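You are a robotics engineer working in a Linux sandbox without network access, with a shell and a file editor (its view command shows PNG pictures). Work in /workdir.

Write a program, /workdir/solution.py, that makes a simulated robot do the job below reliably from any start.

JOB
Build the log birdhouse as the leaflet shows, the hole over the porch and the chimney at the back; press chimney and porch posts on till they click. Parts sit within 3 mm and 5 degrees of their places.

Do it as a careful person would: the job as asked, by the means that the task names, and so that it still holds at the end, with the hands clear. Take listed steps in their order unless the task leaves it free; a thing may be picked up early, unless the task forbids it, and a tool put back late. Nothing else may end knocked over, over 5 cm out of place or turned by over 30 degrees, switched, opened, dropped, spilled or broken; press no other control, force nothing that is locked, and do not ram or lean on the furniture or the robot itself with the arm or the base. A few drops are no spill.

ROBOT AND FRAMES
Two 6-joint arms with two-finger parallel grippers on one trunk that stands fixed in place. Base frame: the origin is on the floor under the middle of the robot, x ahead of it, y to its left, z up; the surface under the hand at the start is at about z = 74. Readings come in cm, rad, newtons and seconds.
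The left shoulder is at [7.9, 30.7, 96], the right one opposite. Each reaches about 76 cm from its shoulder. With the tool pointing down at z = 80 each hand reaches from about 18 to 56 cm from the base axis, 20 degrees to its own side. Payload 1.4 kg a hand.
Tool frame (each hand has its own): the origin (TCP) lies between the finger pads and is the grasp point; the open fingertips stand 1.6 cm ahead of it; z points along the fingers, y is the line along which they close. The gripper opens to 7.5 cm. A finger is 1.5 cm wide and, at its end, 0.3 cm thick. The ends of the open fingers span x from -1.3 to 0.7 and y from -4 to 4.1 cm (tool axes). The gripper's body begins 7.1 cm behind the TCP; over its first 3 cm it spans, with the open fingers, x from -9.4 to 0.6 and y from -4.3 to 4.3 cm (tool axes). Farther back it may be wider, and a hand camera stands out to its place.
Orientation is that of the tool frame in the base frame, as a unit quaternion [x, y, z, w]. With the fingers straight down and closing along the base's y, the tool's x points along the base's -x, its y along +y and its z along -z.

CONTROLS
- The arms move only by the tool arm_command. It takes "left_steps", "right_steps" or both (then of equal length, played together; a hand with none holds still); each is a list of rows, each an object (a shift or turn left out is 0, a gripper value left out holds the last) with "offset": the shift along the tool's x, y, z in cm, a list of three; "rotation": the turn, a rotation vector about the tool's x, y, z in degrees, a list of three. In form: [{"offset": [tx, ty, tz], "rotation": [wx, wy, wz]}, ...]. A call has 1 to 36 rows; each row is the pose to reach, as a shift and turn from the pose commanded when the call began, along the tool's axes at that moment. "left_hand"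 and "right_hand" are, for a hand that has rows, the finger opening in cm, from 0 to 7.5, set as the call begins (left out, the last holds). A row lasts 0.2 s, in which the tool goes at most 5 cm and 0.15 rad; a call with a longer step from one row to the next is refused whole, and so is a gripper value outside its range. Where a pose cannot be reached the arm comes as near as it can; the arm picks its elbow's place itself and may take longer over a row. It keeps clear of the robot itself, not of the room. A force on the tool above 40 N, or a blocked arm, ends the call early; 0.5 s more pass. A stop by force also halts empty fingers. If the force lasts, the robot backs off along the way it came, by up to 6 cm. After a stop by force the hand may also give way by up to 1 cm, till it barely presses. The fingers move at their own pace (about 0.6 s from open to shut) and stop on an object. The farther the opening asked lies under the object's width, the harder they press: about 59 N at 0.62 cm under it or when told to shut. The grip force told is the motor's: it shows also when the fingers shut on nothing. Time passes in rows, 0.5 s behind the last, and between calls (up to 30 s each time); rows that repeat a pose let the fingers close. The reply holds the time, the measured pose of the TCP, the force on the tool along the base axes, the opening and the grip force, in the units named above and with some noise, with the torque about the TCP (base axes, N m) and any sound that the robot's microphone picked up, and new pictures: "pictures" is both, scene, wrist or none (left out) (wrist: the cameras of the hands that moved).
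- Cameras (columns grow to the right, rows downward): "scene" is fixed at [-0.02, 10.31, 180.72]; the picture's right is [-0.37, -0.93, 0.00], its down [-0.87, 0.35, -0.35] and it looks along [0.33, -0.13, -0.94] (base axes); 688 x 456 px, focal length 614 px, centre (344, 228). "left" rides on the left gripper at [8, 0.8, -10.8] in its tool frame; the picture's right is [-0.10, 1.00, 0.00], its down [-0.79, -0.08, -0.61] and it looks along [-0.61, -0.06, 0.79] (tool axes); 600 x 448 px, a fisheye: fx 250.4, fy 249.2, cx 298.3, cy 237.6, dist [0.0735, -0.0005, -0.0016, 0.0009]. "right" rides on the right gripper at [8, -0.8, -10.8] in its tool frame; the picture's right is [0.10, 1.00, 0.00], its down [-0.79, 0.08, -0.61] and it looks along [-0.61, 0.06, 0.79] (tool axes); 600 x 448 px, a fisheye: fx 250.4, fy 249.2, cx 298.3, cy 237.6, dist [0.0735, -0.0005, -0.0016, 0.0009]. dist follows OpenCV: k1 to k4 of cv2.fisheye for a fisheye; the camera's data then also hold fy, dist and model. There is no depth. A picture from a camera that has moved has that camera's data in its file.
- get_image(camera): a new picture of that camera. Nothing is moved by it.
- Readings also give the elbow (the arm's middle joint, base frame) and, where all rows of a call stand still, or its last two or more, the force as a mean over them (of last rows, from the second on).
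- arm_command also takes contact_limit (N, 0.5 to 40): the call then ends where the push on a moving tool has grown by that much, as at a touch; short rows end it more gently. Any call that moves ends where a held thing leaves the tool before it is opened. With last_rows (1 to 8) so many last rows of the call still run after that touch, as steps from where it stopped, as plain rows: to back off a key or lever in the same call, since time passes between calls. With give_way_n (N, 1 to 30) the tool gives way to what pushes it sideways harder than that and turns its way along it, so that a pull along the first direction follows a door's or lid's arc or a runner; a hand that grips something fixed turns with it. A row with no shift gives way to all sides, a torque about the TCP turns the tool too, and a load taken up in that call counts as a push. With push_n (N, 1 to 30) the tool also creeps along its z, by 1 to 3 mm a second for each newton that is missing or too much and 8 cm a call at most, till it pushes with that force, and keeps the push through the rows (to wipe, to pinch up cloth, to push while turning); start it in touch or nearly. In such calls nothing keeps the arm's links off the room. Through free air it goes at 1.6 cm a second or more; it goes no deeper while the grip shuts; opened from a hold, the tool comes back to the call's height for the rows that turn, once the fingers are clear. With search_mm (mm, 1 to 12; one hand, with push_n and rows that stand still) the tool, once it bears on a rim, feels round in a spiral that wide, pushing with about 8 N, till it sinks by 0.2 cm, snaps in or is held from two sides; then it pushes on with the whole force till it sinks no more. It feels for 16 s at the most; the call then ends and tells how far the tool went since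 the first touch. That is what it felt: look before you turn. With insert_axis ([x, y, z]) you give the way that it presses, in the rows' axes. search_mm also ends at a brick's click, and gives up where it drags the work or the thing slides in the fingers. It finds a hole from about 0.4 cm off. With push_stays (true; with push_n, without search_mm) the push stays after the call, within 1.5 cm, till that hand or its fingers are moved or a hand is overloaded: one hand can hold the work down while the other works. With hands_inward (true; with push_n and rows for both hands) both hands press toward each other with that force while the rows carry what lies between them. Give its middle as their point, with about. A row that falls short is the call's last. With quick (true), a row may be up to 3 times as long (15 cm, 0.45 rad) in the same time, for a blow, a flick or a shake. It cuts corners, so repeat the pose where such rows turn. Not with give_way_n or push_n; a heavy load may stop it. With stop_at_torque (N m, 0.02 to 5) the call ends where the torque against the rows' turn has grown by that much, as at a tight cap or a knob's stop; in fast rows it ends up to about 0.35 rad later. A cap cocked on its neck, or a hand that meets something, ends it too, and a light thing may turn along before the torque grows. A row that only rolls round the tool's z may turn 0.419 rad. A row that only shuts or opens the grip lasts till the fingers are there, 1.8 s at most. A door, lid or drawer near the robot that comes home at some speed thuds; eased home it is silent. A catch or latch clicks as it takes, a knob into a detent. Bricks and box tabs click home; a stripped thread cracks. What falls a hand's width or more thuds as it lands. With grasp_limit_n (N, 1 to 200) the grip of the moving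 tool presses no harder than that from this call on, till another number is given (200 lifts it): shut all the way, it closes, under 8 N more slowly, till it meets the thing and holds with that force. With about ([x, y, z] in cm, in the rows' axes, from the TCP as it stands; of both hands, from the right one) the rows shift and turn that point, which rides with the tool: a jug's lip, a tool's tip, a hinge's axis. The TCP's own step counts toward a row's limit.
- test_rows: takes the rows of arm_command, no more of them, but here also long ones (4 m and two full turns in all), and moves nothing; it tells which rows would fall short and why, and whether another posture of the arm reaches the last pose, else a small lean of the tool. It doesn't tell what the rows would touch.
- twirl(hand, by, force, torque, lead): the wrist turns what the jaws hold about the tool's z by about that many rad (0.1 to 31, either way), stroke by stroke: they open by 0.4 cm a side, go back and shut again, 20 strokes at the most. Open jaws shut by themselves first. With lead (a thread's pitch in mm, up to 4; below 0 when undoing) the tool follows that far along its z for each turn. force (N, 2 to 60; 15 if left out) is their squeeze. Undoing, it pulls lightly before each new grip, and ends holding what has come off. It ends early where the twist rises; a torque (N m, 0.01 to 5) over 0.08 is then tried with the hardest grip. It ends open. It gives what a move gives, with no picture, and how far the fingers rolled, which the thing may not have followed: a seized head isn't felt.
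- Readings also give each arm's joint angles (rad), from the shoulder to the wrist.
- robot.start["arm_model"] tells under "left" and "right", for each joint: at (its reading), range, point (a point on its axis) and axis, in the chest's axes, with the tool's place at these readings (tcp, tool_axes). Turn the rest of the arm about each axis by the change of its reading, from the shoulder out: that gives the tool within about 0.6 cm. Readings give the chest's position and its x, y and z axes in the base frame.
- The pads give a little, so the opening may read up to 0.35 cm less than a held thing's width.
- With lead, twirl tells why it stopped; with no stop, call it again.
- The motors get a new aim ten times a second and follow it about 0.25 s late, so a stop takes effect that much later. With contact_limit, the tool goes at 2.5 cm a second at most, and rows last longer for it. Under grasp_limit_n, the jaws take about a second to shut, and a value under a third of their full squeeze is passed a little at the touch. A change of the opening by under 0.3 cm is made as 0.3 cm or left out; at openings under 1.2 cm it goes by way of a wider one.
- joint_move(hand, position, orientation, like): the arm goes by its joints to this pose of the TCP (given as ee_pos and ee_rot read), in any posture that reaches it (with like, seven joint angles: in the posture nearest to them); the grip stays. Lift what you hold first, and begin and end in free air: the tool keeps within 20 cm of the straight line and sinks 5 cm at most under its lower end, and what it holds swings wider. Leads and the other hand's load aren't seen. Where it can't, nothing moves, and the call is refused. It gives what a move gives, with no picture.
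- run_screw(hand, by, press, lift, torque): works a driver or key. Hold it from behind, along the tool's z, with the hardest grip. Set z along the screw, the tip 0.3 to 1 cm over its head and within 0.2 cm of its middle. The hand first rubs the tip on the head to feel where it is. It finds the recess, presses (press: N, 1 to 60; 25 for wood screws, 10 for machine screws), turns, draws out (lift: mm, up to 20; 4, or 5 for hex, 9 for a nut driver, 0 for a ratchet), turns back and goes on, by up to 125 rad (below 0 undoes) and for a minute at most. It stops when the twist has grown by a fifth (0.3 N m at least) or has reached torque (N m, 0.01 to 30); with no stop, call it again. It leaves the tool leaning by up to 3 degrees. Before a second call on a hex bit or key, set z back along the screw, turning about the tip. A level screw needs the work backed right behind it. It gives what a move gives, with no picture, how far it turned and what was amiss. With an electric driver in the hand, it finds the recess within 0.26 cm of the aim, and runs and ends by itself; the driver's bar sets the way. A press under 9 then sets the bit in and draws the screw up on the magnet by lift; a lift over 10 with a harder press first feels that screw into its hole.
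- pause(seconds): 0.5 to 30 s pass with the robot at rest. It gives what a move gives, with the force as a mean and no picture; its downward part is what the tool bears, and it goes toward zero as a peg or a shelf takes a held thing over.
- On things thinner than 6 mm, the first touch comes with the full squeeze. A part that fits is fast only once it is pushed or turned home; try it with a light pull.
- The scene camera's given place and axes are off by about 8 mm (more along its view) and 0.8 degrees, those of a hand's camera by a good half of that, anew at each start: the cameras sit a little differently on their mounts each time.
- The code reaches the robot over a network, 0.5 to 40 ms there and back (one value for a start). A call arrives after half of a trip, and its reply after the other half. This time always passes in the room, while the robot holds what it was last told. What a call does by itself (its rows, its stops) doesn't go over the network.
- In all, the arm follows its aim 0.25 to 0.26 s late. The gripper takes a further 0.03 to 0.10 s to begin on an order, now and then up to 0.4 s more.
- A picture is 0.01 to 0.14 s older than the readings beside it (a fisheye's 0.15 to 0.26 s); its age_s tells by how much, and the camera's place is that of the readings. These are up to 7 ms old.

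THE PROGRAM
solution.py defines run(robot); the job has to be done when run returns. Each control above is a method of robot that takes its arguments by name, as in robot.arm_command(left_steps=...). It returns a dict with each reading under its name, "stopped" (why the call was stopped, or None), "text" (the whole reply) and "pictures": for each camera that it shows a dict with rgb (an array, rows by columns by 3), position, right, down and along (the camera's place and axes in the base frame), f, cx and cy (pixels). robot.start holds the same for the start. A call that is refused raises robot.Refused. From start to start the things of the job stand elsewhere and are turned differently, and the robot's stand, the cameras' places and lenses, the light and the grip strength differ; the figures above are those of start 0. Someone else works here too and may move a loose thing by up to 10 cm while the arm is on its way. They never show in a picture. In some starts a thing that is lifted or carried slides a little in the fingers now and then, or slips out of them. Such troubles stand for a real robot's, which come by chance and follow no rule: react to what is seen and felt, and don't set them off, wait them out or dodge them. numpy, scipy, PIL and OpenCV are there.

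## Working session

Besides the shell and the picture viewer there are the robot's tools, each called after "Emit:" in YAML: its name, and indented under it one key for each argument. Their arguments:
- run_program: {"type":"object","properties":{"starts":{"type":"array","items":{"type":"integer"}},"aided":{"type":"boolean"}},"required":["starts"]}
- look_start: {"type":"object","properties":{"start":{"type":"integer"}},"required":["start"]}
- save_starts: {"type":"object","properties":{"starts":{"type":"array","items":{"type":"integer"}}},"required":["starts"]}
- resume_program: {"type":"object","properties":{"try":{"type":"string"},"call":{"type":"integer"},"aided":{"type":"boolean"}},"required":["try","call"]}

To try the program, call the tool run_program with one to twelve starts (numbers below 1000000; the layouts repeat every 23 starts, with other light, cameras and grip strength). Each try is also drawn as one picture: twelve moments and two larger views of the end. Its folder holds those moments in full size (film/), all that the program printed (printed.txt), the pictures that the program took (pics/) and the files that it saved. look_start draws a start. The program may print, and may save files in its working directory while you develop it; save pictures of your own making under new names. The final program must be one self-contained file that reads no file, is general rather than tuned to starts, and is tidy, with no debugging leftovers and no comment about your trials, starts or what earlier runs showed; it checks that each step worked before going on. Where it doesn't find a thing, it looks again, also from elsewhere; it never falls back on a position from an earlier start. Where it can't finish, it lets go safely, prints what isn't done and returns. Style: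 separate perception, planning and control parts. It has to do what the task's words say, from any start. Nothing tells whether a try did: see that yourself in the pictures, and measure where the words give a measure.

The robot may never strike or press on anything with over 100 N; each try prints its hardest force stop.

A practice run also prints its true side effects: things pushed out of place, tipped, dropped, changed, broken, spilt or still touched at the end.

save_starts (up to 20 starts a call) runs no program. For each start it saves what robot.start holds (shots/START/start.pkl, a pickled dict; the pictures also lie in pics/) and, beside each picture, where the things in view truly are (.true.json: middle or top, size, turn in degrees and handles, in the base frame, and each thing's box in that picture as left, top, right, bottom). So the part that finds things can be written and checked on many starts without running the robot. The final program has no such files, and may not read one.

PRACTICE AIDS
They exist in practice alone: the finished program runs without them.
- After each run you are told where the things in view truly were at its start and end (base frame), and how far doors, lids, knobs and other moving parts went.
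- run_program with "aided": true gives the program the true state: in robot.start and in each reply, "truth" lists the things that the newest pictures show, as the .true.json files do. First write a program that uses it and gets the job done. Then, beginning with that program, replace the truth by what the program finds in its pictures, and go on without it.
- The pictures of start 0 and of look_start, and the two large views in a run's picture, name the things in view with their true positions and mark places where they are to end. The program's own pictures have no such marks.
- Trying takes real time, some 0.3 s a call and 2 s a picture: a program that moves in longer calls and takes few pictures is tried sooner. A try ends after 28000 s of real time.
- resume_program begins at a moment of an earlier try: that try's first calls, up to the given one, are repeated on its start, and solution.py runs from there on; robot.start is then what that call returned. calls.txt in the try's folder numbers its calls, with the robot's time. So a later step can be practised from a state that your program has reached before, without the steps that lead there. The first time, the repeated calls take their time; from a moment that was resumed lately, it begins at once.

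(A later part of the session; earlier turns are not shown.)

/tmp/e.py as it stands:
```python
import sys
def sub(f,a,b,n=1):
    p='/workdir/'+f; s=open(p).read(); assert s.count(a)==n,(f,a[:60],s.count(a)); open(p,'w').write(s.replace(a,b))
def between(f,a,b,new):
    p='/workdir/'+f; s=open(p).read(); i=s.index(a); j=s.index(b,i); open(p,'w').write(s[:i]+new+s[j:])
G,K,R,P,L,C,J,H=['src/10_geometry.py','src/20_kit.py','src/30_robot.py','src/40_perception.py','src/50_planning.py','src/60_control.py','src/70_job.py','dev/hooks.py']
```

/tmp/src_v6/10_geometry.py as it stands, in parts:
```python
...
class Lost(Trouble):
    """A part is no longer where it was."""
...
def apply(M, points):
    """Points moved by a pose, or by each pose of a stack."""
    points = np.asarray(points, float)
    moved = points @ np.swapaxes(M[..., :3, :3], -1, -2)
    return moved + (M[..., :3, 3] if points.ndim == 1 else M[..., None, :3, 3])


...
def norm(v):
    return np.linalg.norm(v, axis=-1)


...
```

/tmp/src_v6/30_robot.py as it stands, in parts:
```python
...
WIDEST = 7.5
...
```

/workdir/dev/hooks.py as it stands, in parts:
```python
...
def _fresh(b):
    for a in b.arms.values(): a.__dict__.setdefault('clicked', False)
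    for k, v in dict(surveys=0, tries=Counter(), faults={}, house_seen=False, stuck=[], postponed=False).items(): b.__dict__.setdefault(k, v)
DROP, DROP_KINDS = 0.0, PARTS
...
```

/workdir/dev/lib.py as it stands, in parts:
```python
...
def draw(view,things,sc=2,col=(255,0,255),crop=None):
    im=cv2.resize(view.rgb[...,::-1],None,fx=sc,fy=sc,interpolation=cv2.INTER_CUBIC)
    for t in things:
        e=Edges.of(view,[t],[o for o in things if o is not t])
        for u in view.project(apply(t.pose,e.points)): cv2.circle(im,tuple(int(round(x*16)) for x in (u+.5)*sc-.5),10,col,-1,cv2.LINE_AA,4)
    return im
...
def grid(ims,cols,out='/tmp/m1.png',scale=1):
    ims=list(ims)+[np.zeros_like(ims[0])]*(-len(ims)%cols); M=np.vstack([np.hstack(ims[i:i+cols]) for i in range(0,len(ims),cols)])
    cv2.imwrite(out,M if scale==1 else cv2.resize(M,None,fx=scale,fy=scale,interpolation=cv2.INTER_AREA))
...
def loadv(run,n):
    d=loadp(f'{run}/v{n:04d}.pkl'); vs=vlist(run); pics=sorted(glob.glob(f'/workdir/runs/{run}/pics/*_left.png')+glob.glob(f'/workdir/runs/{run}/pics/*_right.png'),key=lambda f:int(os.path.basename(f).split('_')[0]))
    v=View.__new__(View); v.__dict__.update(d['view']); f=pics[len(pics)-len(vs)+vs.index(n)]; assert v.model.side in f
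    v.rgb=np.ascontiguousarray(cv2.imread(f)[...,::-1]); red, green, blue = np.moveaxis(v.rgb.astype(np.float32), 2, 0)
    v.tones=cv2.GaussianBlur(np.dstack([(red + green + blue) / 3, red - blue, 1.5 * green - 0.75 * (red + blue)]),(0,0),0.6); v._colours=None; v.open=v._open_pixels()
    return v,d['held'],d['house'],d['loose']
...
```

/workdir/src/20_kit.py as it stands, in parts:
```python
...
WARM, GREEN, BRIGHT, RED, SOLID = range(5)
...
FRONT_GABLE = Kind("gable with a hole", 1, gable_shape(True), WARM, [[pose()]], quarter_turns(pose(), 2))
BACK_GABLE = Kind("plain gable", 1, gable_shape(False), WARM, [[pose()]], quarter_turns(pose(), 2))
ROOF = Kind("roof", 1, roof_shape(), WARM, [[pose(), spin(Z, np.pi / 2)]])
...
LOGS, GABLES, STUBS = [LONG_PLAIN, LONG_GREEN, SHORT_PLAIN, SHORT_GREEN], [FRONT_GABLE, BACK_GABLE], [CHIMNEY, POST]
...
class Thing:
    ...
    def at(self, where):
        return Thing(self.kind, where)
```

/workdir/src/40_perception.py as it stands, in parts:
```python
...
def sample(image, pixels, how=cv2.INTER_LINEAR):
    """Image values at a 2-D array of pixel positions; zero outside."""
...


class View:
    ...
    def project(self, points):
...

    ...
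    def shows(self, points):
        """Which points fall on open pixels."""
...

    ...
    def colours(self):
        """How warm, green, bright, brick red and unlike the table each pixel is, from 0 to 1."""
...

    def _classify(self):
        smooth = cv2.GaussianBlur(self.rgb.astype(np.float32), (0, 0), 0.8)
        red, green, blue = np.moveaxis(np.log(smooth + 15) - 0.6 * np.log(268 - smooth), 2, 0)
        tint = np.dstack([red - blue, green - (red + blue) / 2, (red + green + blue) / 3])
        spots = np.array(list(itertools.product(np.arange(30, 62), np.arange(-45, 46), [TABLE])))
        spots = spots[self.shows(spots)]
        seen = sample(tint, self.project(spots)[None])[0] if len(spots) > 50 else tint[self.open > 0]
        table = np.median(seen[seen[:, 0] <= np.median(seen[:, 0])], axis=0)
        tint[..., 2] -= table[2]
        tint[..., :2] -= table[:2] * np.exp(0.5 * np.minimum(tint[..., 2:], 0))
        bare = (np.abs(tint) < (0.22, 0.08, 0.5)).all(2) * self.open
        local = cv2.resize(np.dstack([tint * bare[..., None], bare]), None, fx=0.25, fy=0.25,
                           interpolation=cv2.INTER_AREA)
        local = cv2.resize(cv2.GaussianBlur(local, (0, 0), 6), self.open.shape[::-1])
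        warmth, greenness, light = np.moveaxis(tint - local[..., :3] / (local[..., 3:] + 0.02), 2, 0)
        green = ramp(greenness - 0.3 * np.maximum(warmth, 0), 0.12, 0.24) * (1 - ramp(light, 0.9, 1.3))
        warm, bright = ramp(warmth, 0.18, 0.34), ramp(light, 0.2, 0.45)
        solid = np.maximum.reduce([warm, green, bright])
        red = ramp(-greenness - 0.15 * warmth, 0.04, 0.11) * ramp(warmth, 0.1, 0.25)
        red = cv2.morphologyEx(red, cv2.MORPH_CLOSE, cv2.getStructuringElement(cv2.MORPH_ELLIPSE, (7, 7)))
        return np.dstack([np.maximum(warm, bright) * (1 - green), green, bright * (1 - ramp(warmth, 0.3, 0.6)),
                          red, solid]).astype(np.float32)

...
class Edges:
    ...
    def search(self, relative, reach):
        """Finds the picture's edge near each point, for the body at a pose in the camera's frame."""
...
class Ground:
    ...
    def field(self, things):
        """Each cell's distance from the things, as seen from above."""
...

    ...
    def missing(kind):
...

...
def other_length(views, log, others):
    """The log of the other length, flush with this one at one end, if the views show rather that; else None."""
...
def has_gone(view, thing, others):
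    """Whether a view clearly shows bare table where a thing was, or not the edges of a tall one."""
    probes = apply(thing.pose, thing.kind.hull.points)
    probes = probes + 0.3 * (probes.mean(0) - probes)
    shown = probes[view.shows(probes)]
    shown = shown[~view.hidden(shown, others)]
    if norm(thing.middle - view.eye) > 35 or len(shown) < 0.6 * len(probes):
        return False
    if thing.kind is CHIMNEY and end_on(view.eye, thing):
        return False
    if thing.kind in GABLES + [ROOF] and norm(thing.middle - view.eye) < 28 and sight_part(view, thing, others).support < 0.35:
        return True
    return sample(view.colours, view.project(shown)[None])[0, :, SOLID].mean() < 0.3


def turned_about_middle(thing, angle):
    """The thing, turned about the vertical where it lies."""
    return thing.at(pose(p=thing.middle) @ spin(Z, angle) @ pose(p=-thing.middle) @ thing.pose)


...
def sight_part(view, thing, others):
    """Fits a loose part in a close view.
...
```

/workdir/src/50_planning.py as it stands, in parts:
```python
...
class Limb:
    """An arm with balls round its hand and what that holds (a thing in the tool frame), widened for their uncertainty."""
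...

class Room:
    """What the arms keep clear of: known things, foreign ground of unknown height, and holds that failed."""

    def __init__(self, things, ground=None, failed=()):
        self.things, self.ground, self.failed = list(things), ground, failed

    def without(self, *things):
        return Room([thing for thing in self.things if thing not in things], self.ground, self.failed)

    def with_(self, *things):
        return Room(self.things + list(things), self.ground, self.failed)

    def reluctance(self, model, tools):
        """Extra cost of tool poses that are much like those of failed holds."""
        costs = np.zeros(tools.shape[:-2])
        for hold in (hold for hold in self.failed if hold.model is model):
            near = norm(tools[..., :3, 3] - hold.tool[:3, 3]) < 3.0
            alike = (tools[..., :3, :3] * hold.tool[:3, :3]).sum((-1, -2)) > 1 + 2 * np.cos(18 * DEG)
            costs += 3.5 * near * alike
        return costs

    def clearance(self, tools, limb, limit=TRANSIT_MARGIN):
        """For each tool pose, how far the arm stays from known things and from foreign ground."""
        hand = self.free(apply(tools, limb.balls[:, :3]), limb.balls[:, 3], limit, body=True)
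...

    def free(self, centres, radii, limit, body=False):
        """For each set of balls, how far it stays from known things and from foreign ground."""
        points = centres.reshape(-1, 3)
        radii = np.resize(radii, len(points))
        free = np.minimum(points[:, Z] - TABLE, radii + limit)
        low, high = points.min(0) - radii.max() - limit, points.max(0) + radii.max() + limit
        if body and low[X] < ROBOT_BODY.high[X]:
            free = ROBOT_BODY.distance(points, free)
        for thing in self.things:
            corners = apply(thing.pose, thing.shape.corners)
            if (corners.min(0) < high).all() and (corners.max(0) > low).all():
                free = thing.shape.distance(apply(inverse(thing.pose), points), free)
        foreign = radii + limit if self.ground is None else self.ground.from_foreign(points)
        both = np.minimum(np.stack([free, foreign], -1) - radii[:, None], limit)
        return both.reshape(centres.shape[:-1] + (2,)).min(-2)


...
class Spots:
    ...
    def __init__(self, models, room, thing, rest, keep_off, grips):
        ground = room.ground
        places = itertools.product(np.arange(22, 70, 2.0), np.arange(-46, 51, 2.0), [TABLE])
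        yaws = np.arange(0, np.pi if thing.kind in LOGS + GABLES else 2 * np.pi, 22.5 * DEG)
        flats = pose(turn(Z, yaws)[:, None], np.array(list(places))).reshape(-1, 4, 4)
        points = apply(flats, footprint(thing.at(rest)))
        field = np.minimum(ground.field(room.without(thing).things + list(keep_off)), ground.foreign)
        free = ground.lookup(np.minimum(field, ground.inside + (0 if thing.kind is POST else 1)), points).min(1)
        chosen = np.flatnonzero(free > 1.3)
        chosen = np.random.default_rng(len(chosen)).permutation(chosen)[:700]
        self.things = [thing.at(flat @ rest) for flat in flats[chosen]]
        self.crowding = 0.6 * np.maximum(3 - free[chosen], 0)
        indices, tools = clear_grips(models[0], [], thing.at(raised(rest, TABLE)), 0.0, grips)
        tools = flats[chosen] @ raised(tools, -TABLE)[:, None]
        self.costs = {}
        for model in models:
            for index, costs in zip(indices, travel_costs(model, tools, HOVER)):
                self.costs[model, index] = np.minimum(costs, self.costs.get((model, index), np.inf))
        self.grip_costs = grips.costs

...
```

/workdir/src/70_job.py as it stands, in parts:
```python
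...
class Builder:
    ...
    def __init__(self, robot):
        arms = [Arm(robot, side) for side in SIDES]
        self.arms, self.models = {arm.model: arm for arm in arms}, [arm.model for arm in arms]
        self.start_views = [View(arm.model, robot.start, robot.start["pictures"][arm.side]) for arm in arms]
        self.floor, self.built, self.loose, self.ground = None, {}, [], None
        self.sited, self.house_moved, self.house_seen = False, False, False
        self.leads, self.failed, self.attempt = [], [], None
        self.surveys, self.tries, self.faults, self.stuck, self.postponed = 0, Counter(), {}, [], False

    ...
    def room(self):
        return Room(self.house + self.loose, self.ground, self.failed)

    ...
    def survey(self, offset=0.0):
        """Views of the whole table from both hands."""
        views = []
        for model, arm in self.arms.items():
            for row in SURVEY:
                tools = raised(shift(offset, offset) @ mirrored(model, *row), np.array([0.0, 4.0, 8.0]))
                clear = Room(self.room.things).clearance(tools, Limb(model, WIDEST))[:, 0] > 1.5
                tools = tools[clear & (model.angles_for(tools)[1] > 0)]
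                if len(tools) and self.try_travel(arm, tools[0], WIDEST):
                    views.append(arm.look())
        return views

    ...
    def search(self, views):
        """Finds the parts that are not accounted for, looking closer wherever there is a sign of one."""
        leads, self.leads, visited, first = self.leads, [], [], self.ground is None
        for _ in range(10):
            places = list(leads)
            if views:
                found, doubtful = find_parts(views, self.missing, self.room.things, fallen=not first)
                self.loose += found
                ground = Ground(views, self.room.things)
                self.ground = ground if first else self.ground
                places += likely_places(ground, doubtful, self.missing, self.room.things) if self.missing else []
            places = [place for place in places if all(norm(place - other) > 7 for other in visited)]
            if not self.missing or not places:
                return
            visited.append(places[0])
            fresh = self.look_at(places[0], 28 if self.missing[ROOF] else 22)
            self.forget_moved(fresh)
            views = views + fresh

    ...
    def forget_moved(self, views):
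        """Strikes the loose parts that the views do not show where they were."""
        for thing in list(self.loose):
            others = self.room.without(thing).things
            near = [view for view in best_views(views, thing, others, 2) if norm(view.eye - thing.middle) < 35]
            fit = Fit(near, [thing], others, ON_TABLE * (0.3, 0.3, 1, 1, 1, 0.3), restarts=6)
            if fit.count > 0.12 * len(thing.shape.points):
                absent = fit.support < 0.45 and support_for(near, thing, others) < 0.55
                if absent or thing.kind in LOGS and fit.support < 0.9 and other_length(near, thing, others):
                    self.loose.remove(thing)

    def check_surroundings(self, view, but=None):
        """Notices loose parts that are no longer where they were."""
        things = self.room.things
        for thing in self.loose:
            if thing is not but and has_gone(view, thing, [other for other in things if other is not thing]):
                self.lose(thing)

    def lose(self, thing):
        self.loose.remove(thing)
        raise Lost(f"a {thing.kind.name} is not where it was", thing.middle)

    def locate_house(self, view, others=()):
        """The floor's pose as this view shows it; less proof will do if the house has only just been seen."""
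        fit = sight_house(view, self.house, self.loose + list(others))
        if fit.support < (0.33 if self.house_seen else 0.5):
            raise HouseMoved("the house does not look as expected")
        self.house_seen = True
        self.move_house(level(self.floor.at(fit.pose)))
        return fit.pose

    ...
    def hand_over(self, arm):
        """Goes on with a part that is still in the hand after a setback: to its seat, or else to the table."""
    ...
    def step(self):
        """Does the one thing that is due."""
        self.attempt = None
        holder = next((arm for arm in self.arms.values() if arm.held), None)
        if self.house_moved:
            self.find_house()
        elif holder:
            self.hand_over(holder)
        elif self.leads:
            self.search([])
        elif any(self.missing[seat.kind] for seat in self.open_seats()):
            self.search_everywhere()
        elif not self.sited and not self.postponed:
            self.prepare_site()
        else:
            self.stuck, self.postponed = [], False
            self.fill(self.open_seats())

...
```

```bash
cd /workdir; cat dev/lib.py 2>/dev/null | head -80; cat py; ./show 029_start28 60 130
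```

```text
import glob,os,pickle,sys,time
for _f in sorted(glob.glob('/workdir/src/[0-9]*.py')): exec(compile(open(_f).read(),_f,'exec'),globals())
np.set_printoptions(precision=2,suppress=True,linewidth=170)
def draw(view,things,sc=2,col=(255,0,255),crop=None):
    im=cv2.resize(view.rgb[...,::-1],None,fx=sc,fy=sc,interpolation=cv2.INTER_CUBIC)
    for t in things:
        e=Edges.of(view,[t],[o for o in things if o is not t])
        for u in view.project(apply(t.pose,e.points)): cv2.circle(im,tuple(int(round(x*16)) for x in (u+.5)*sc-.5),10,col,-1,cv2.LINE_AA,4)
    return im
def zoom(view,P,half,things=(),n=380,gamma=1):
    z=unit(P-view.eye); x=unit(np.cross(z,[0,0,1])); y=np.cross(z,x); d=norm(P-view.eye)
    g=(np.arange(n)+.5)/n*2*half-half; W=P+g[None,:,None]*x+g[:,None,None]*y; im=sample(np.ascontiguousarray(view.rgb[...,::-1]),view.project(W),cv2.INTER_CUBIC)
    if gamma!=1: im=((im/255.)**gamma*255).astype(np.uint8)
    for t in things:
        e=Edges.of(view,[t],[o for o in things if o is not t]); Q=apply(t.pose,e.points)-view.eye; Q=Q*(d/(Q@z))[:,None]
        for u in (np.c_[Q@x,Q@y]+half)/(2*half)*n-.5: cv2.circle(im,tuple(int(round(a*16)) for a in u),11,(255,0,255),-1,cv2.LINE_AA,4)
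    return im
def grid(ims,cols,out='/tmp/m1.png',scale=1):
    ims=list(ims)+[np.zeros_like(ims[0])]*(-len(ims)%cols); M=np.vstack([np.hstack(ims[i:i+cols]) for i in range(0,len(ims),cols)])
    cv2.imwrite(out,M if scale==1 else cv2.resize(M,None,fx=scale,fy=scale,interpolation=cv2.INTER_AREA))
def yaw_of(M): return np.degrees(np.arctan2(M[1,0],M[0,0]))
def topview(things,bg=None,sc=4,extra=(),text=''):
    lo=np.array([12,-64]); im=np.full((68*sc,124*sc,3),60,np.uint8) if bg is None else cv2.resize(bg,(124*sc,68*sc))[::-1,::-1].copy()
    def px(P): return np.c_[(60-P[:,1])*sc,(80-P[:,0])*sc].round().astype(np.int32)
    for t,f in [(t,1) for t in things]+[(t,0) for t in extra]:
        c={GREEN:(80,200,80),BRIGHT:(255,255,255)}.get(t.kind.colour,(80,80,220) if t.kind is CHIMNEY else (120,180,230))
        h=cv2.convexHull(px(apply(t.pose,t.shape.corners)))
        cv2.fillConvexPoly(im,h,c) if f else cv2.polylines(im,[h],True,(255,0,255),1)
        if t.kind is FLOOR:
            for u in px(apply(t.pose,np.array([(*p,0) for p in PORCH_PEGS]))): cv2.circle(im,tuple(int(x) for x in u),3,(0,0,0) if f else (255,0,255),-1)
    cv2.putText(im,text,(3,68*sc-5),0,.5,(0,255,255),1)
    return im
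RUNS={int(r.split('start')[1]):r for r in ['010_start%d'%k for k in(0,1,2,3,5,10,13,20)]+['011_start%d'%k for k in(4,6,7,8,9,11,12,14)]}
_SHARED = {k.name: k for k in PARTS + [FLOOR]}; _SHARED.update({k.name + '.shape': k.shape for k in PARTS + [FLOOR]}); _SHARED.update({f'seat{i}': s for i, s in enumerate(SEATS)})
class _U(pickle.Unpickler):
    def find_class(self, m, n): return globals()[n] if n in globals() and not m.startswith('numpy') else super().find_class(m, n)
    def persistent_load(self, n): return None if n == 'robot' else _SHARED[n]
Thing.propped=False
def loadp(p): return _U(open('/workdir/runs/'+p,'rb')).load()
def vlist(run): return sorted(int(os.path.basename(f)[1:5]) for f in glob.glob(f'/workdir/runs/{run}/v[0-9]*.pkl'))
def loadv(run,n):
    d=loadp(f'{run}/v{n:04d}.pkl'); vs=vlist(run); pics=sorted(glob.glob(f'/workdir/runs/{run}/pics/*_left.png')+glob.glob(f'/workdir/runs/{run}/pics/*_right.png'),key=lambda f:int(os.path.basename(f).split('_')[0]))
    v=View.__new__(View); v.__dict__.update(d['view']); f=pics[len(pics)-len(vs)+vs.index(n)]; assert v.model.side in f
    v.rgb=np.ascontiguousarray(cv2.imread(f)[...,::-1]); red, green, blue = np.moveaxis(v.rgb.astype(np.float32), 2, 0)
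    v.tones=cv2.GaussianBlur(np.dstack([(red + green + blue) / 3, red - blue, 1.5 * green - 0.75 * (red + blue)]),(0,0),0.6); v._colours=None; v.open=v._open_pixels()
    return v,d['held'],d['house'],d['loose']
def drawfit(fit,sc=2,extra=()):
    e=fit.edges[0]; view=e.view
    im=cv2.resize(view.rgb[...,::-1],None,fx=sc,fy=sc,interpolation=cv2.INTER_CUBIC)
    for f in (fit,*extra):
        e=f.edges[0]; e.search(f.relative(e),2); a=e.agreement(f.relative(e))
        for u,g in zip(view.project(apply(f.pose,e.points)),a): cv2.circle(im,tuple(int(round(x*16)) for x in (u+.5)*sc-.5),16,(255,255,0) if g>.5 else (255,0,255),-1,cv2.LINE_AA,4)
    return im
def renew(house):
    f=house[0].at(level(house[0])); return [f]+[s.on(f.pose) for s in SEATS[:len(house)-1]]
#!/bin/bash
cd /workdir/dev; export OMP_NUM_THREADS=1 OPENBLAS_NUM_THREADS=1; PYTHONPATH=/workdir/dev:$PYTHONPATH exec python3 "$@"
[74] find 22 views 4 found 14 doubt []
[74] part porch post sup 0.87/109 [-0.37 -0.21 0.04 -0.01 0.01 -6.24]
[74] part porch post sup 0.87/109 [ -2.79 -4.4 0.03 0.03 0.04 173.64]
[74] part porch post sup 0.78/139 [-0.39 -0.18 0.03 0.01 -0.01 -6.19]
[74] part porch post sup 0.79/110 [ -2.84 -4.3 -0.02 -0. 0. 172.82]
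[74] part porch post sup 0.87/88 [-0.44 -0.3 0.01 0.01 -0.01 -5.69]
[74] part porch post sup 0.86/78 [ -2.87 -4.5 0.02 -0. -0. 174.13]
[74] part porch post sup 0.75/137 [ 0.1 0.17 0.05 0.03 -0.04 0.03]
[74] part porch post sup 0.79/127 [ -3.33 -3.26 0.07 -0.07 -0.06 179.93]
[74] part porch post sup 0.89/105 [ 0.01 0.13 0.04 0. -0. 0.33]
[74] part porch post sup 0.89/105 [ -3.42 -3.28 0.06 0.01 0.01 -179.78]
[74] part porch post sup 0.85/109 [0. 0.07 0.02 0. 0.01 0.18]
[74] part porch post sup 0.85/109 [ -3.42 -3.35 0.04 0.01 0.02 -179.9 ]
[74] part porch post sup 0.32/127 [ 0.14 -0.22 0.02 0. -0. 0.53]
[74] part porch post sup 0.35/108 [ 0.11 -0.24 0.01 0. -0. -0.94]
[74] part porch post sup 0.35/126 [-0.01 -0.11 0.01 0. -0. 0.01]
[74] part porch post sup 0.35/103 [ -1.09 -2.23 -0. -0. 0. -32.44]
[74] part porch post sup 0.32/131 [ 0.26 -0.07 0.03 -0. -0. 0.18]
[74] part porch post sup 0.36/111 [-0.07 -0.15 0. -0. -0.01 -1.11]
[74] part porch post sup 0.37/127 [ 0.41 -0.17 0.04 -0. 0. 1.81]
[74] part porch post sup 0.46/103 [ 0.08 -1.1 0.03 0. 0.01 -17.59]
[74] part porch post sup 0.29/125 [ 0.11 -0.3 0.01 -0. -0. 1.56]
[74] part porch post sup 0.33/103 [ 0.05 -0.21 0.01 -0. -0. 0.25]
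[74] part porch post sup 0.40/125 [ 0.14 0.53 0.01 0. 0. -17.39]
[74] part porch post sup 0.44/103 [ 0.15 -0.05 0.02 -0. 0. -0.3 ]
[74] part porch post sup 0.45/109 [ 0.36 0.04 0.03 -0. -0. 0.32]
[74] part porch post sup 0.40/132 [ 0.35 -0.17 0.04 0. -0. -0.79]
[74] part porch post sup 0.44/104 [ 1.1 0.1 0.04 0.03 0. 15.97]
[74] part porch post sup 0.37/132 [ 0.36 -0.05 0.05 -0. -0. -0.05]
[74] part porch post sup 0.41/76 [ 0.57 0.3 0.03 -0. 0. -0.02]
[74] part porch post sup 0.40/89 [ 0.57 -0.15 0.05 -0. 0. 0.07]
[74] part porch post sup 0.20/104 [ -0.45 -0.47 0. 0. 0. -18.46]
[74] part porch post sup 0.19/110 [-2. -1.07 0. -0. -0. 34.89]
[74] part porch post sup 0.23/112 [ -1.31 -0.34 0.02 0.01 0. -16.04]
[74] part porch post sup 0.20/127 [ 0.41 0.44 0.01 -0. -0. -17.9 ]
[74] part porch post sup 0.02/111 [ -1.57 -0.06 0. 0. 0. -15.83]
[74] part porch post sup 0.18/111 [ 1.42 -2.6 -0.02 0. -0. -178.65]
[74] part porch post sup 0.46/111 [ 1.07 -1.1 0.05 0.03 0. 16.63]
[74] part porch post sup 0.45/102 [ 0.92 -0.17 0.01 -0.01 0. -17.34]
[74] part porch post sup 0.45/109 [ 0.49 -0.25 0.04 0. -0. 0.21]
[74] part porch post sup 0.44/139 [ 0.53 -0.06 0.04 0.01 -0. -1.34]
[74] part porch post sup 0.40/104 [ -1.12 -0.36 -0.03 -0.01 0. -17.87]
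[74] part porch post sup 0.40/105 [ 0.47 -0.01 0.05 -0. 0. 0.09]
[74] part porch post sup 0.53/104 [ 1.01 -0.88 0.02 0.03 0. 16.09]
[74] part porch post sup 0.47/106 [ 0.15 -5.09 -0.01 -0. -0. 178.61]
[74] part porch post sup 0.43/104 [ 0.56 5.13 0.04 -0. 0.02 179.74]
[74] part porch post sup 0.43/106 [ 0.67 -4.74 0.06 -0. -0.03 -178.25]
[74] part porch post sup 0.46/109 [ 1.07 -0.89 0.05 0.04 0.01 15.69]
[74] part porch post sup 0.49/103 [ 0.21 -5.16 0.02 -0. 0.01 179.51]
[74] part porch post sup 0.40/105 [ 0.55 -0.17 0.04 -0. 0. 0.57]
[74] part porch post sup 0.38/105 [ 0.56 -5.04 0.05 0. -0.03 -179.32]
[74] part porch post sup 0.42/109 [ 0.39 -0.07 0.04 0.01 -0. -0.29]
[74] part porch post sup 0.41/109 [ 0.38 -4.96 0.05 0. 0.02 179.46]
[74] part porch post sup 0.40/138 [ 0.36 4.6 0.05 -0. -0.01 178.53]
[74] part porch post sup 0.39/139 [ 0.31 -0.21 0.05 0.01 -0. -0.68]
[74] part porch post sup 0.21/111 [ 1. 0.38 0.01 -0. -0. 18.08]
[74] part porch post sup 0.24/106 [ 0.63 -0.2 0. -0. 0. -18.22]
[74] part porch post sup 0.14/111 [ 0.83 0.38 -0.01 -0. -0. 17.54]
[74] part porch post sup 0.30/106 [ 1.57 -0.15 -0. -0. 0. -34.96]
[74] part porch post sup 0.23/109 [ 1.04 0.49 -0. 0. 0. 17.54]
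[74] part porch post sup 0.26/106 [ 1.26 -0.52 -0.01 -0. 0. -34.79]
[74] find 22 views 9 found 20 doubt []
[74] site [47.94 -7.18] -82 -> (array([44., -8.]), -58, ['long plain log', 'porch post', 'long plain log'])
[74] pick long plain log left [66.1 -7.4] up 1.0 pitch 52 w1.2/2.9 c1.8
[79] part long plain log sup 0.71/180 [-0.19 -0.08 -0.08 -0.1 -0.13 -0.3 ]
[84] set_down left [40. 30.] up 1.0 pitch 52 w1.2/2.9 c1.2
[87] part gable with a hole sup 0.48/156 [ 0.11 0.22 0.12 -0.01 -0.01 -0.05]
[87] TROUBLE Lost a gable with a hole is not where it was
[90] held sup 0.87/145 [ 0.02 0.03 0.05 0.21 -0.13 0.12]
[90] set_down left [46. 28.] up 1.0 pitch 52 w1.2/2.9 c0.9
[93] part plain gable sup 0.88/165 [-0.09 0.16 0.13 -0.14 0.07 -1.03]
[93] TROUBLE Lost a plain gable is not where it was
[96] held sup 0.78/145 [ 0. -0.01 0.06 0.24 -0.9 0.05]
[96] set_down left [68. 28.] up 1.0 pitch 51 w1.2/2.9 c0.4
[104] part long plain log sup 0.52/171 [ 0.13 -0.02 0.13 0.03 -0.13 1.89]
[104] TROUBLE Lost the long plain log did not stay where it was put
[106] look_at [44.3 25.53 77.67] (22,)
[112] find 2 views {'long plain log': 2, 'plain gable': 1, 'gable with a hole': 1} found 1 doubt [('plain gable', [60.0, 25.0], 0.83), ('lon
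[112] look_at [63.63 27.53 77.67] (22,)
[118] find 4 views {'long plain log': 1, 'plain gable': 1, 'gable with a hole': 1} found 0 doubt [('plain gable', [60.0, 25.0], 0.82), ('lon
[118] look_at [ 46.7 -56.62 75. ] (22,)
[123] find 5 views 4 found 0 doubt [('plain gable', [60.0, 25.0], 0.82), ('plain gable', [61.0, -59.0], 0.58), ('roof', [53.0, -25.0], 0.52)
[123] look_at [ 51.42 -30.55 75. ] (28,)
[129] find 7 views 4 found 0 doubt [('plain gable', [60.0, 25.0], 0.82), ('roof', [59.0, -33.0], 0.65), ('plain gable', [61.0, -59.0], 0.58)
[129] look_at [ 59.05 -32.66 79.5 ] (28,)
```

```bash
cd /workdir; grep -c "is not where it was" runs/02[4-9]*/log.txt | grep -v ":0"; grep -h "TROUBLE" runs/02[4-8]*/log.txt | sed -E 's/^\[[0-9]+ [0-9]+s\] //' | cut -c1-90 | sort | uniq -c | sort -rn | head -40
```

```text
runs/024_start10/log.txt:1
runs/024_start11/log.txt:2
runs/024_start8/log.txt:4
runs/024_start9/log.txt:1
runs/026_start0/log.txt:1
runs/026_start16/log.txt:2
runs/026_start5/log.txt:1
runs/026_start7/log.txt:1
runs/027_start14/log.txt:1
runs/027_start17/log.txt:1
runs/027_start18/log.txt:5
runs/027_start19/log.txt:1
runs/027_start20/log.txt:1
runs/027_start21/log.txt:2
runs/027_start7/log.txt:1
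runs/027_start8/log.txt:1
runs/029_start24/log.txt:11
runs/029_start26/log.txt:1
runs/029_start28/log.txt:2
runs/029_start32/log.txt:1
runs/029_start37/log.txt:3
runs/029_start43/log.txt:6
     19 TROUBLE Trouble a chimney is not found
     16 TROUBLE Trouble no hand can get hold of the floor
     16 TROUBLE Changed the chimney lies otherwise than planned for
     13 TROUBLE HouseMoved the house does not look as expected
     12 TROUBLE Trouble the right hand has no clear way
     11 TROUBLE Trouble the porch post is not seen in the hand
     11 TROUBLE Trouble the house is not found again
     10 TROUBLE Trouble a roof is not found
      8 TROUBLE Trouble the floor could not be brought within reach
      8 TROUBLE Lost a long plain log is not where it was
      7 TROUBLE Lost a chimney is not where it was
      5 TROUBLE Trouble the porch post has slid too far in the hand
      5 TROUBLE Trouble the long plain log does not go on
      5 TROUBLE Trouble the left hand has no clear way
      4 TROUBLE Trouble the right arm stopped: stopped in row 6 (right hand): the held thing left 
      4 TROUBLE Trouble the right arm stopped: out of reach
      4 TROUBLE Lost a short plain log is not where it was
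      3 TROUBLE Trouble the left arm stopped: stopped in row 5 (left hand): the held thing left th
      3 TROUBLE Lost the porch post did not stay where it was put
      3 TROUBLE Lost a roof is not where it was
      3 TROUBLE Lost a porch post is not where it was
      2 TROUBLE Trouble the right arm stopped: stopped in row 8 (right hand): the held thing left 
      2 TROUBLE Trouble the left arm stopped: stopped in row 7 (left hand): the held thing left th
      2 TROUBLE Trouble the left arm stopped: out of reach
      2 TROUBLE Trouble a long plain log is not found
      2 TROUBLE Lost the roof did not stay where it was put
      2 TROUBLE Lost the long plain log did not stay where it was put
      2 TROUBLE Changed the long plain log lies otherwise than planned for
      1 TROUBLE Trouble the right arm stopped: stopped in row 9 (right hand): the force on the too
      1 TROUBLE Trouble the right arm stopped: stopped in row 7 (right hand): the held thing left 
      1 TROUBLE Trouble the right arm stopped: stopped in row 6 (right hand): the force on the too
      1 TROUBLE Trouble the right arm stopped: stopped in row 4 (right hand): the held thing left 
      1 TROUBLE Trouble the left arm stopped: stopped in row 6 (left hand): the held thing left th
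      1 TROUBLE Trouble the left arm stopped: stopped in row 4 (left hand): the force on the tool 
      1 TROUBLE Trouble the left arm stopped: stopped in row 11 (left hand): the held thing left t
      1 TROUBLE Trouble the left arm stopped: stopped in row 10 (left hand): the arm was blocked (
      1 TROUBLE Trouble the chimney has slid too far in the hand
      1 TROUBLE Lost a gable with a hole is not where it was
```

```bash
cd /workdir; cat > /tmp/t.py <<'E'
from lib import *
ims=[]
for n,kind in ((87,FRONT_GABLE),(93,BACK_GABLE)):
    v,held,house,loose=loadv('029_start28',n)
    th=[t for t in loose if t.kind is kind][0]
    probes = apply(th.pose, th.kind.hull.points); probes = probes + 0.3 * (probes.mean(0) - probes)
    shown = probes[v.shows(probes)]
    print(len(probes),len(shown),sample(v.colours, v.project(shown)[None])[0].mean(0))
    im=draw(v,[th],sc=1)
    sol=cv2.cvtColor((v.colours[...,SOLID]*255).astype(np.uint8),cv2.COLOR_GRAY2BGR)
    for u in v.project(shown): cv2.circle(sol,tuple(u.astype(int).tolist()),1,(0,0,255),-1)
    ims+=[im,sol]
grid(ims,2)
E
./py /tmp/t.py
```

```text
139 139 [0.05 0.   0.04 0.   0.05]
139 139 [0.02 0.   0.02 0.   0.02]
```

View /tmp/m1.png

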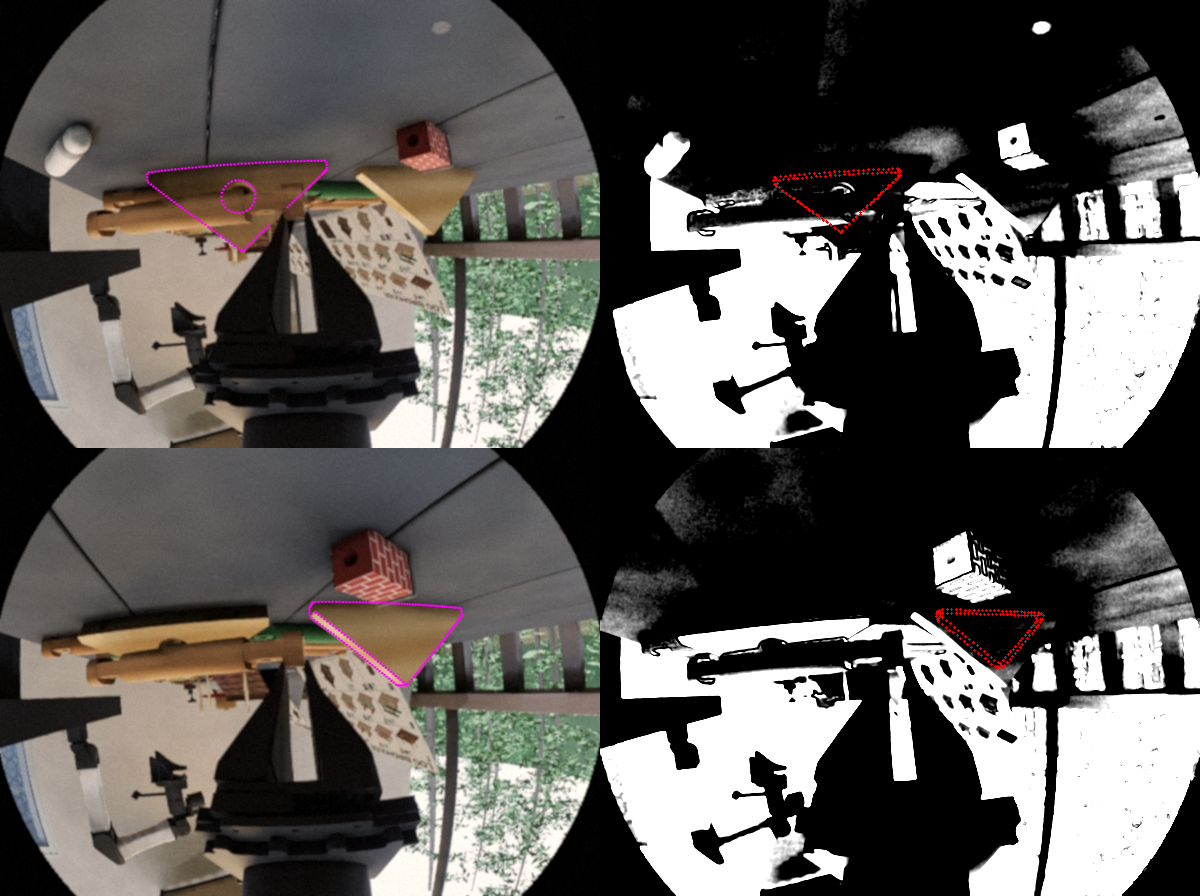

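```bash
cd /workdir; cp -r src /tmp/src_v7; cat > /tmp/p.py <<'E'
from e import *
sub(P,'''        spots = spots[self.shows(spots)]
        seen = sample(tint, self.project(spots)[None])[0] if len(spots) > 50 else tint[self.open > 0]
''','''        spots = self.project(spots[self.shows(spots)])
        spots = spots[np.unique(spots // 8, axis=0, return_index=True)[1]]
        seen = sample(tint, spots[None])[0] if len(spots) > 50 else tint[self.open > 0]
''')
between(P,'''    if thing.kind in GABLES + [ROOF] and norm(thing.middle - view.eye) < 28''','''def turned_about_middle''','''    if sample(view.colours, view.project(shown)[None])[0, :, SOLID].mean() < 0.3:
        return thing.kind in STUBS or sight_part(view, thing, others).support < 0.6
    tall_and_near = thing.kind in GABLES + [ROOF] and norm(thing.middle - view.eye) < 28
    return tall_and_near and sight_part(view, thing, others).support < 0.35


''')
between(L,'class Room:','    def reluctance','''class Room:
    """What the arms keep clear of: known things, foreign ground of unknown height, and holds that failed.

    Ghosts are parts that are being looked for, at the places where they were last seen.
    """

    def __init__(self, things, ground=None, failed=(), ghosts=()):
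        self.things, self.ground, self.failed, self.ghosts = list(things), ground, failed, list(ghosts)

    def without(self, *things):
        return Room([thing for thing in self.things if thing not in things], self.ground, self.failed, self.ghosts)

    def with_(self, *things):
        return Room(self.things + list(things), self.ground, self.failed, self.ghosts)

''')
sub(L,'''        for thing in self.things:
            corners = apply(thing.pose, thing.shape.corners)
            if (corners''','''        for thing in self.things + self.ghosts:
            corners = apply(thing.pose, thing.shape.corners)
            if (corners''')
sub(L,'ground.field(room.without(thing).things + list(keep_off))','ground.field([*room.without(thing).things, *room.ghosts, *keep_off])')
sub(J,'''        self.leads, self.failed, self.attempt = [], [], None
''','''        self.leads, self.ghosts, self.failed, self.attempt = [], [], [], None
''')
sub(J,'return Room(self.house + self.loose, self.ground, self.failed)','return Room(self.house + self.loose, self.ground, self.failed, self.ghosts)')
sub(J,'Room(self.room.things).clearance(tools, Limb(model, WIDEST))[:, 0] > 1.5','self.room.clearance(tools, Limb(model, WIDEST))[:, 0] > 1.5')
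sub(J,'''                self.loose += found
''','''                self.loose += found
                self.ghosts = [ghost for ghost in self.ghosts if self.missing[ghost.kind]]
''')
sub(J,'''other_length(near, thing, others):
                    self.loose.remove(thing)
''','''other_length(near, thing, others):
                    self.forget(thing)
''')
between(J,'    def check_surroundings','    def locate_house','''    def check_surroundings(self, view, but=None):
        """Notices loose parts that are no longer where they were."""
        held = self.arms[view.model].held
        room = self.room.with_(held.at(view.tool @ held.pose)) if held else self.room
        for thing in self.loose:
            if thing is not but and has_gone(view, thing, room.without(thing).things):
                self.lose(thing)

    def forget(self, thing):
        self.loose.remove(thing)
        self.ghosts.append(thing)

    def lose(self, thing):
        self.forget(thing)
        raise Lost(f"a {thing.kind.name} is not where it was", thing.middle)

''')
sub(J,'''        elif holder:
            self.hand_over(holder)
        elif self.leads:
            self.search([])
''','''        elif self.leads:
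            self.search([])
        elif holder:
            self.hand_over(holder)
''')
sub(H,"stuck=[], postponed=False)","stuck=[], postponed=False, ghosts=[])")
E
python3 /tmp/p.py; ./py /tmp/t.py; W=170 ./show 029_start24 60 900 "part porch|part chim|held sup|house sup|misfit|sway|SEAT" | head -120
```

```text
139 139 [1. 0. 0. 0. 1.]
139 139 [1. 0. 0. 0. 1.]
[74] find 22 views 4 found 14 doubt []
[74] find 22 views 9 found 20 doubt []
[74] site [51.7 -2.29] -96 -> (array([48., -4.]), 144, [])
[74] slide
[89] site [48.4 -3.84] 145 -> (array([48.4 , -3.84]), 145, [])
[89] pick long plain log right [35.1 0.8] up 1.0 pitch 20 w2.0/3.7 c0.1
[94] part long plain log sup 0.94/207 [-0.13 0.08 -0.04 0.2 0.01 0.13]
[99] insert 0 right [44.6 -9.2] up 1.0 pitch 20 w2.0/3.7 c0.4
[102] cmd right 2 {'right_hand': 2.88} w 2.88 F [1.4, 0.4, 0.0] heard: thud
[104] TROUBLE Trouble PRACTICE DROP of long plain log at [34.84 0.47 91.41]
[106] look_at [34.96 0.89 75. ] (22,)
[112] find 2 views {'long plain log': 1} found 1 doubt []
[112] pick long plain log left [56.8 22.9] up 1.0 pitch 25 w2.0/3.7 c0.1
[117] part plain gable sup 0.84/127 [-0.23 -0.13 0.36 0.17 0.13 -0.04]
[117] part long plain log sup 0.93/204 [-0.06 -0.05 0.11 0.06 -0.4 -0.12]
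[122] insert 0 left [44.6 -9.2] up 1.0 pitch 25 w2.0/3.7 c0.4
[140] pick long plain log left [57.2 15.5] up 1.0 pitch 25 w2.0/3.7 c0.2
[143] part long plain log sup 0.93/204 [-0.04 0.2 0.07 0.16 -0.3 0.1 ]
[148] insert 1 left [49.3 -2.4] up 1.0 pitch 25 w2.0/3.7 c0.3
[153] TROUBLE Trouble PRACTICE DROP of long plain log at [49.96 -0.1 87.59]
[155] look_at [50.44 -0.4 75. ] (22,)
[161] find 2 views {'long plain log': 2} found 2 doubt []
[161] pick long plain log right [36.3 11.1] up 1.0 pitch 30 w2.0/3.7 c0.6
[166] part gable with a hole sup 0.90/198 [-0.19 -0.18 0.1 0.17 0.18 0.64]
[166] part long plain log sup 0.93/203 [ 0. -0.05 -0.06 -0.02 -0.39 -0.09]
[171] insert 1 right [49.3 -2.4] up 1.0 pitch 30 w2.0/3.7 c0.8
[190] pick short plain log right [ 37.6 -21.6] up 1.0 pitch 15 w2.0/3.7 c0.2
[193] part short plain log sup 0.94/191 [ 0.04 0.03 -0.05 -0.01 -0.21 0.07]
[198] insert 2 right [42.5 -2.6] up 1.0 pitch 15 w2.0/3.7 c0.2
[216] pick short plain log right [ 35.9 -32.3] up 1.0 pitch 20 w2.0/3.7 c0.2
[219] part short plain log sup 0.92/191 [ 0.05 -0.12 -0.05 0.01 -0.32 -0.16]
[224] insert 3 right [51.4 -9.1] up 1.0 pitch 20 w2.0/3.7 c0.3
[229] TROUBLE Trouble PRACTICE DROP of short plain log at [ 42.83 -25.63 85.08]
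[231] look_at [ 43.2 -25.41 75. ] (22,)
[237] find 2 views {'short plain log': 1} found 1 doubt []
[237] pick short plain log right [ 37.5 -16.4] up 1.0 pitch 40 w2.0/3.7 c0.3
[240] part short plain log sup 0.84/176 [ 0.01 -0.02 -0.1 -0.06 -0.11 0.23]
[245] insert 3 right [51.4 -9.1] up 1.0 pitch 40 w2.0/3.7 c0.4
[248] cmd right 2 {'right_hand': 2.9} w 2.91 F [-2.3, -0.8, -1.3] heard: thud
[250] TROUBLE Trouble PRACTICE DROP of short plain log at [ 36.21 -15.49 91.01]
[252] look_at [ 38.09 -15.68 75. ] (22,)
[258] find 2 views {'short plain log': 1} found 1 doubt []
[258] pick short plain log right [ 37. -39.6] up 1.0 pitch 20 w2.0/3.7 c0.2
[261] part short plain log sup 0.94/191 [ 0.08 -0.11 -0.02 0.12 -0.27 -0.26]
[266] insert 3 right [51.4 -9.1] up 1.0 pitch 20 w2.0/3.7 c3.8
[285] pick long plain log left [56. 10.2] up 1.0 pitch 30 w2.0/3.7 c0.1
[290] part long plain log sup 0.90/202 [-0.06 -0.23 0.07 0.04 -0.32 -0.06]
[296] TROUBLE Lost a long plain log is not where it was
[298] look_at [55.98 9.93 75. ] (22,)
[304] find 2 views {'long plain log': 1, 'long green log': 1} found 1 doubt [('long green log', [38.0, 17.0], 0.0), ('long green log', [56.0, -35.0], 0.0), ('long green l
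[304] look_at [51.75 44.11 75. ] (22,)
[310] find 4 views {'long plain log': 1, 'long green log': 1} found 1 doubt [('long plain log', [56.0, 13.0], 0.51), ('long plain log', [40.0, 62.0], 0.36), ('long plain 
[310] look_at [65.72 57.7 75. ] (22,)
[313] find 5 views {'long plain log': 1} found 0 doubt [('long plain log', [56.0, 13.0], 0.51), ('long plain log', [41.0, 62.0], 0.34), ('long plain log', [10.0, -40.0], 
[381] find ['PROPPED'] 22 views {'long plain log': 1} found 1 doubt []
[381] pick long plain log left [54.8 12.8] up 0.0 pitch -35 w1.2/2.9 c1.4
[386] part long plain log sup 0.60/151 [ 0.1 0.17 0.19 0.15 -0.03 -1.14]
[386] TROUBLE Lost a long plain log is not where it was
[388] look_at [54.91 13. 77.36] (22,)
[395] find 2 views {'long plain log': 1} found 0 doubt [('long plain log', [56.0, 13.0], 0.58), ('long plain log', [75.0, -19.0], 0.35), ('long plain log', [19.0, -4.0], 
[395] look_at [18.91 -4.27 75. ] (22,)
[401] find 4 views {'long plain log': 1} found 1 doubt []
[401] pick long plain log left [57.4 14.6] up 1.0 pitch 30 w2.0/3.7 c0.1
[404] part long plain log sup 0.93/202 [ 0.08 -0.08 0.04 0.07 -0.23 0.09]
[410] TROUBLE Lost a long plain log is not where it was
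[412] look_at [57.5 14.53 75. ] (22,)
[418] find 2 views {'long plain log': 1} found 1 doubt []
[418] pick long plain log left [38. 23.8] up 1.0 pitch 30 w2.0/3.7 c0.2
[421] part gable with a hole sup 0.89/200 [-0.14 0.09 0.32 0.28 0.24 0.09]
[421] part long plain log sup 0.93/202 [ 0.05 0.13 0.12 0.15 -0.2 0.16]
[426] insert 4 left [44.5 -9.3] up 1.0 pitch 30 w2.0/3.7 c0.2
[431] TROUBLE Trouble PRACTICE DROP of long plain log at [42.29 11.79 86.07]
[433] look_at [42.95 11.56 75. ] (22,)
[439] find 2 views {'long plain log': 1} found 1 doubt []
[439] pick long plain log left [57.5 16.5] up 1.0 pitch 50 w2.0/3.7 c0.1
[442] part long plain log sup 0.81/165 [-0.08 0.37 0.13 0.12 0.16 0.26]
[447] insert 4 left [44.5 -9.3] up 1.0 pitch 50 w2.0/3.7 c0.1
[466] pick long plain log left [41.5 10.7] up 1.0 pitch 30 w2.0/3.7 c0.2
[469] part gable with a hole sup 0.89/125 [-0.15 0.05 0.28 -0.01 0.11 -0.01]
[469] part long plain log sup 0.92/199 [ 0.15 0.27 0. -0.04 -0.26 0.33]
[474] insert 5 left [49.1 -2.3] up 1.0 pitch 30 w2.0/3.7 c0.1
[479] TROUBLE Trouble PRACTICE DROP of long plain log at [42.6 2.33 90.8 ]
[481] look_at [44.78 0.77 75. ] (22,)
[487] find 2 views {'long plain log': 1} found 1 doubt []
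[487] pick long plain log left [50.2 12.4] up 1.0 pitch 50 w2.0/3.7 c0.3
[490] part long plain log sup 0.82/159 [ 0.14 -0.08 0.04 -0.09 -0.06 -0.46]
[496] TROUBLE Lost a long plain log is not where it was
[498] look_at [50.35 12.28 75. ] (22,)
[504] find 2 views {'long plain log': 2} found 2 doubt []
[504] pick long plain log right [ 39.6 -63.3] up 1.0 pitch -0 w2.0/3.7 c4.2
[509] part long plain log sup 0.27/192 [-1.15 0.32 0. 0. 0.01 -1.16]
[509] TROUBLE Lost a long plain log is not where it was
[511] look_at [ 39.61 -63.25 75. ] (22,)
[581] find 22 views {'long plain log': 1} found 1 doubt []
[581] pick long plain log left [33.5 1.3] up 0.0 pitch 35 w2.0/3.7 c0.4
[586] part long plain log sup 0.93/150 [-0.17 -0.3 0.02 -0.2 -0.06 -0.3 ]
[591] set_down left [64. 20.] up 0.0 pitch 35 w2.0/3.7 c0.4
[599] part long plain log sup 0.90/150 [ 0.1 -0.08 0.18 0.1 -0.15 -0.05]
[599] pick long plain log left [64.1 19.9] up -0.0 pitch 35 w2.0/3.7 c0.4
[602] part long plain log sup 0.92/150 [ 0. 0.01 0.18 0.16 -0.19 -0.01]
[607] set_down left [34. -2.] up 0.0 pitch 35 w2.0/3.7 c0.4
[612] TROUBLE Trouble PRACTICE DROP of long plain log at [53.1 17.69 82.93]
[614] look_at [53.24 16.98 75. ] (22,)
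[620] find 2 views {'long plain log': 1} found 0 doubt [('long plain log', [58.0, 19.0], 0.6), ('long plain log', [19.0, 33.0], 0.49), ('long plain log', [19.0, 24.0], 0.
[620] look_at [ 48.67 -51.43 75. ] (22,)
[628] find 4 views {'long plain log': 1} found 0 doubt [('long plain log', [58.0, 19.0], 0.6), ('long plain log', [19.0, 33.0], 0.49), ('long plain log', [19.0, 24.0], 0.
[628] look_at [ 64.9 -39.66 75. ] (22,)
[634] find 6 views {'long plain log': 1} found 0 doubt [('long plain log', [58.0, 19.0], 0.6), ('long plain log', [19.0, 33.0], 0.49), ('long plain log', [19.0, 24.0], 0.
[634] look_at [18.81 33.23 75. ] (22,)
[642] find 8 views {'long plain log': 1} found 0 doubt [('long plain log', [58.0, 19.0], 0.58), ('long plain log', [16.0, -12.0], 0.37), ('long plain log', [61.0, -58.0],
[642] look_at [56.96 46.03 75. ] (22,)
[648] find 10 views {'long plain log': 1} found 0 doubt [('long plain log', [58.0, 19.0], 0.58), ('long plain log', [16.0, -12.0], 0.37), ('long plain log', [61.0, -58.0]
[648] look_at [65.64 57.68 75. ] (22,)
[651] find 11 views {'long plain log': 1} found 0 doubt [('long plain log', [58.0, 19.0], 0.58), ('long plain log', [16.0, -12.0], 0.37), ('long plain log', [61.0, -58.0]
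[719] find 22 views {'long plain log': 1} found 1 doubt []
[719] pick long plain log left [57.9 18.8] up 1.0 pitch 30 w2.0/3.7 c0.3
[724] part long plain log sup 0.44/155 [ -0.06 -0.14 0.2 51.71 -73.72 0.1 ]
[724] TROUBLE Lost a long plain log is not where it was
[726] look_at [57.94 18.79 75. ] (22,)
[732] find 2 views {'long plain log': 1} found 0 doubt [('long plain log', [58.0, 19.0], 0.59), ('long plain log', [20.0, 5.0], 0.49), ('long plain log', [73.0, 21.0], 0.
```

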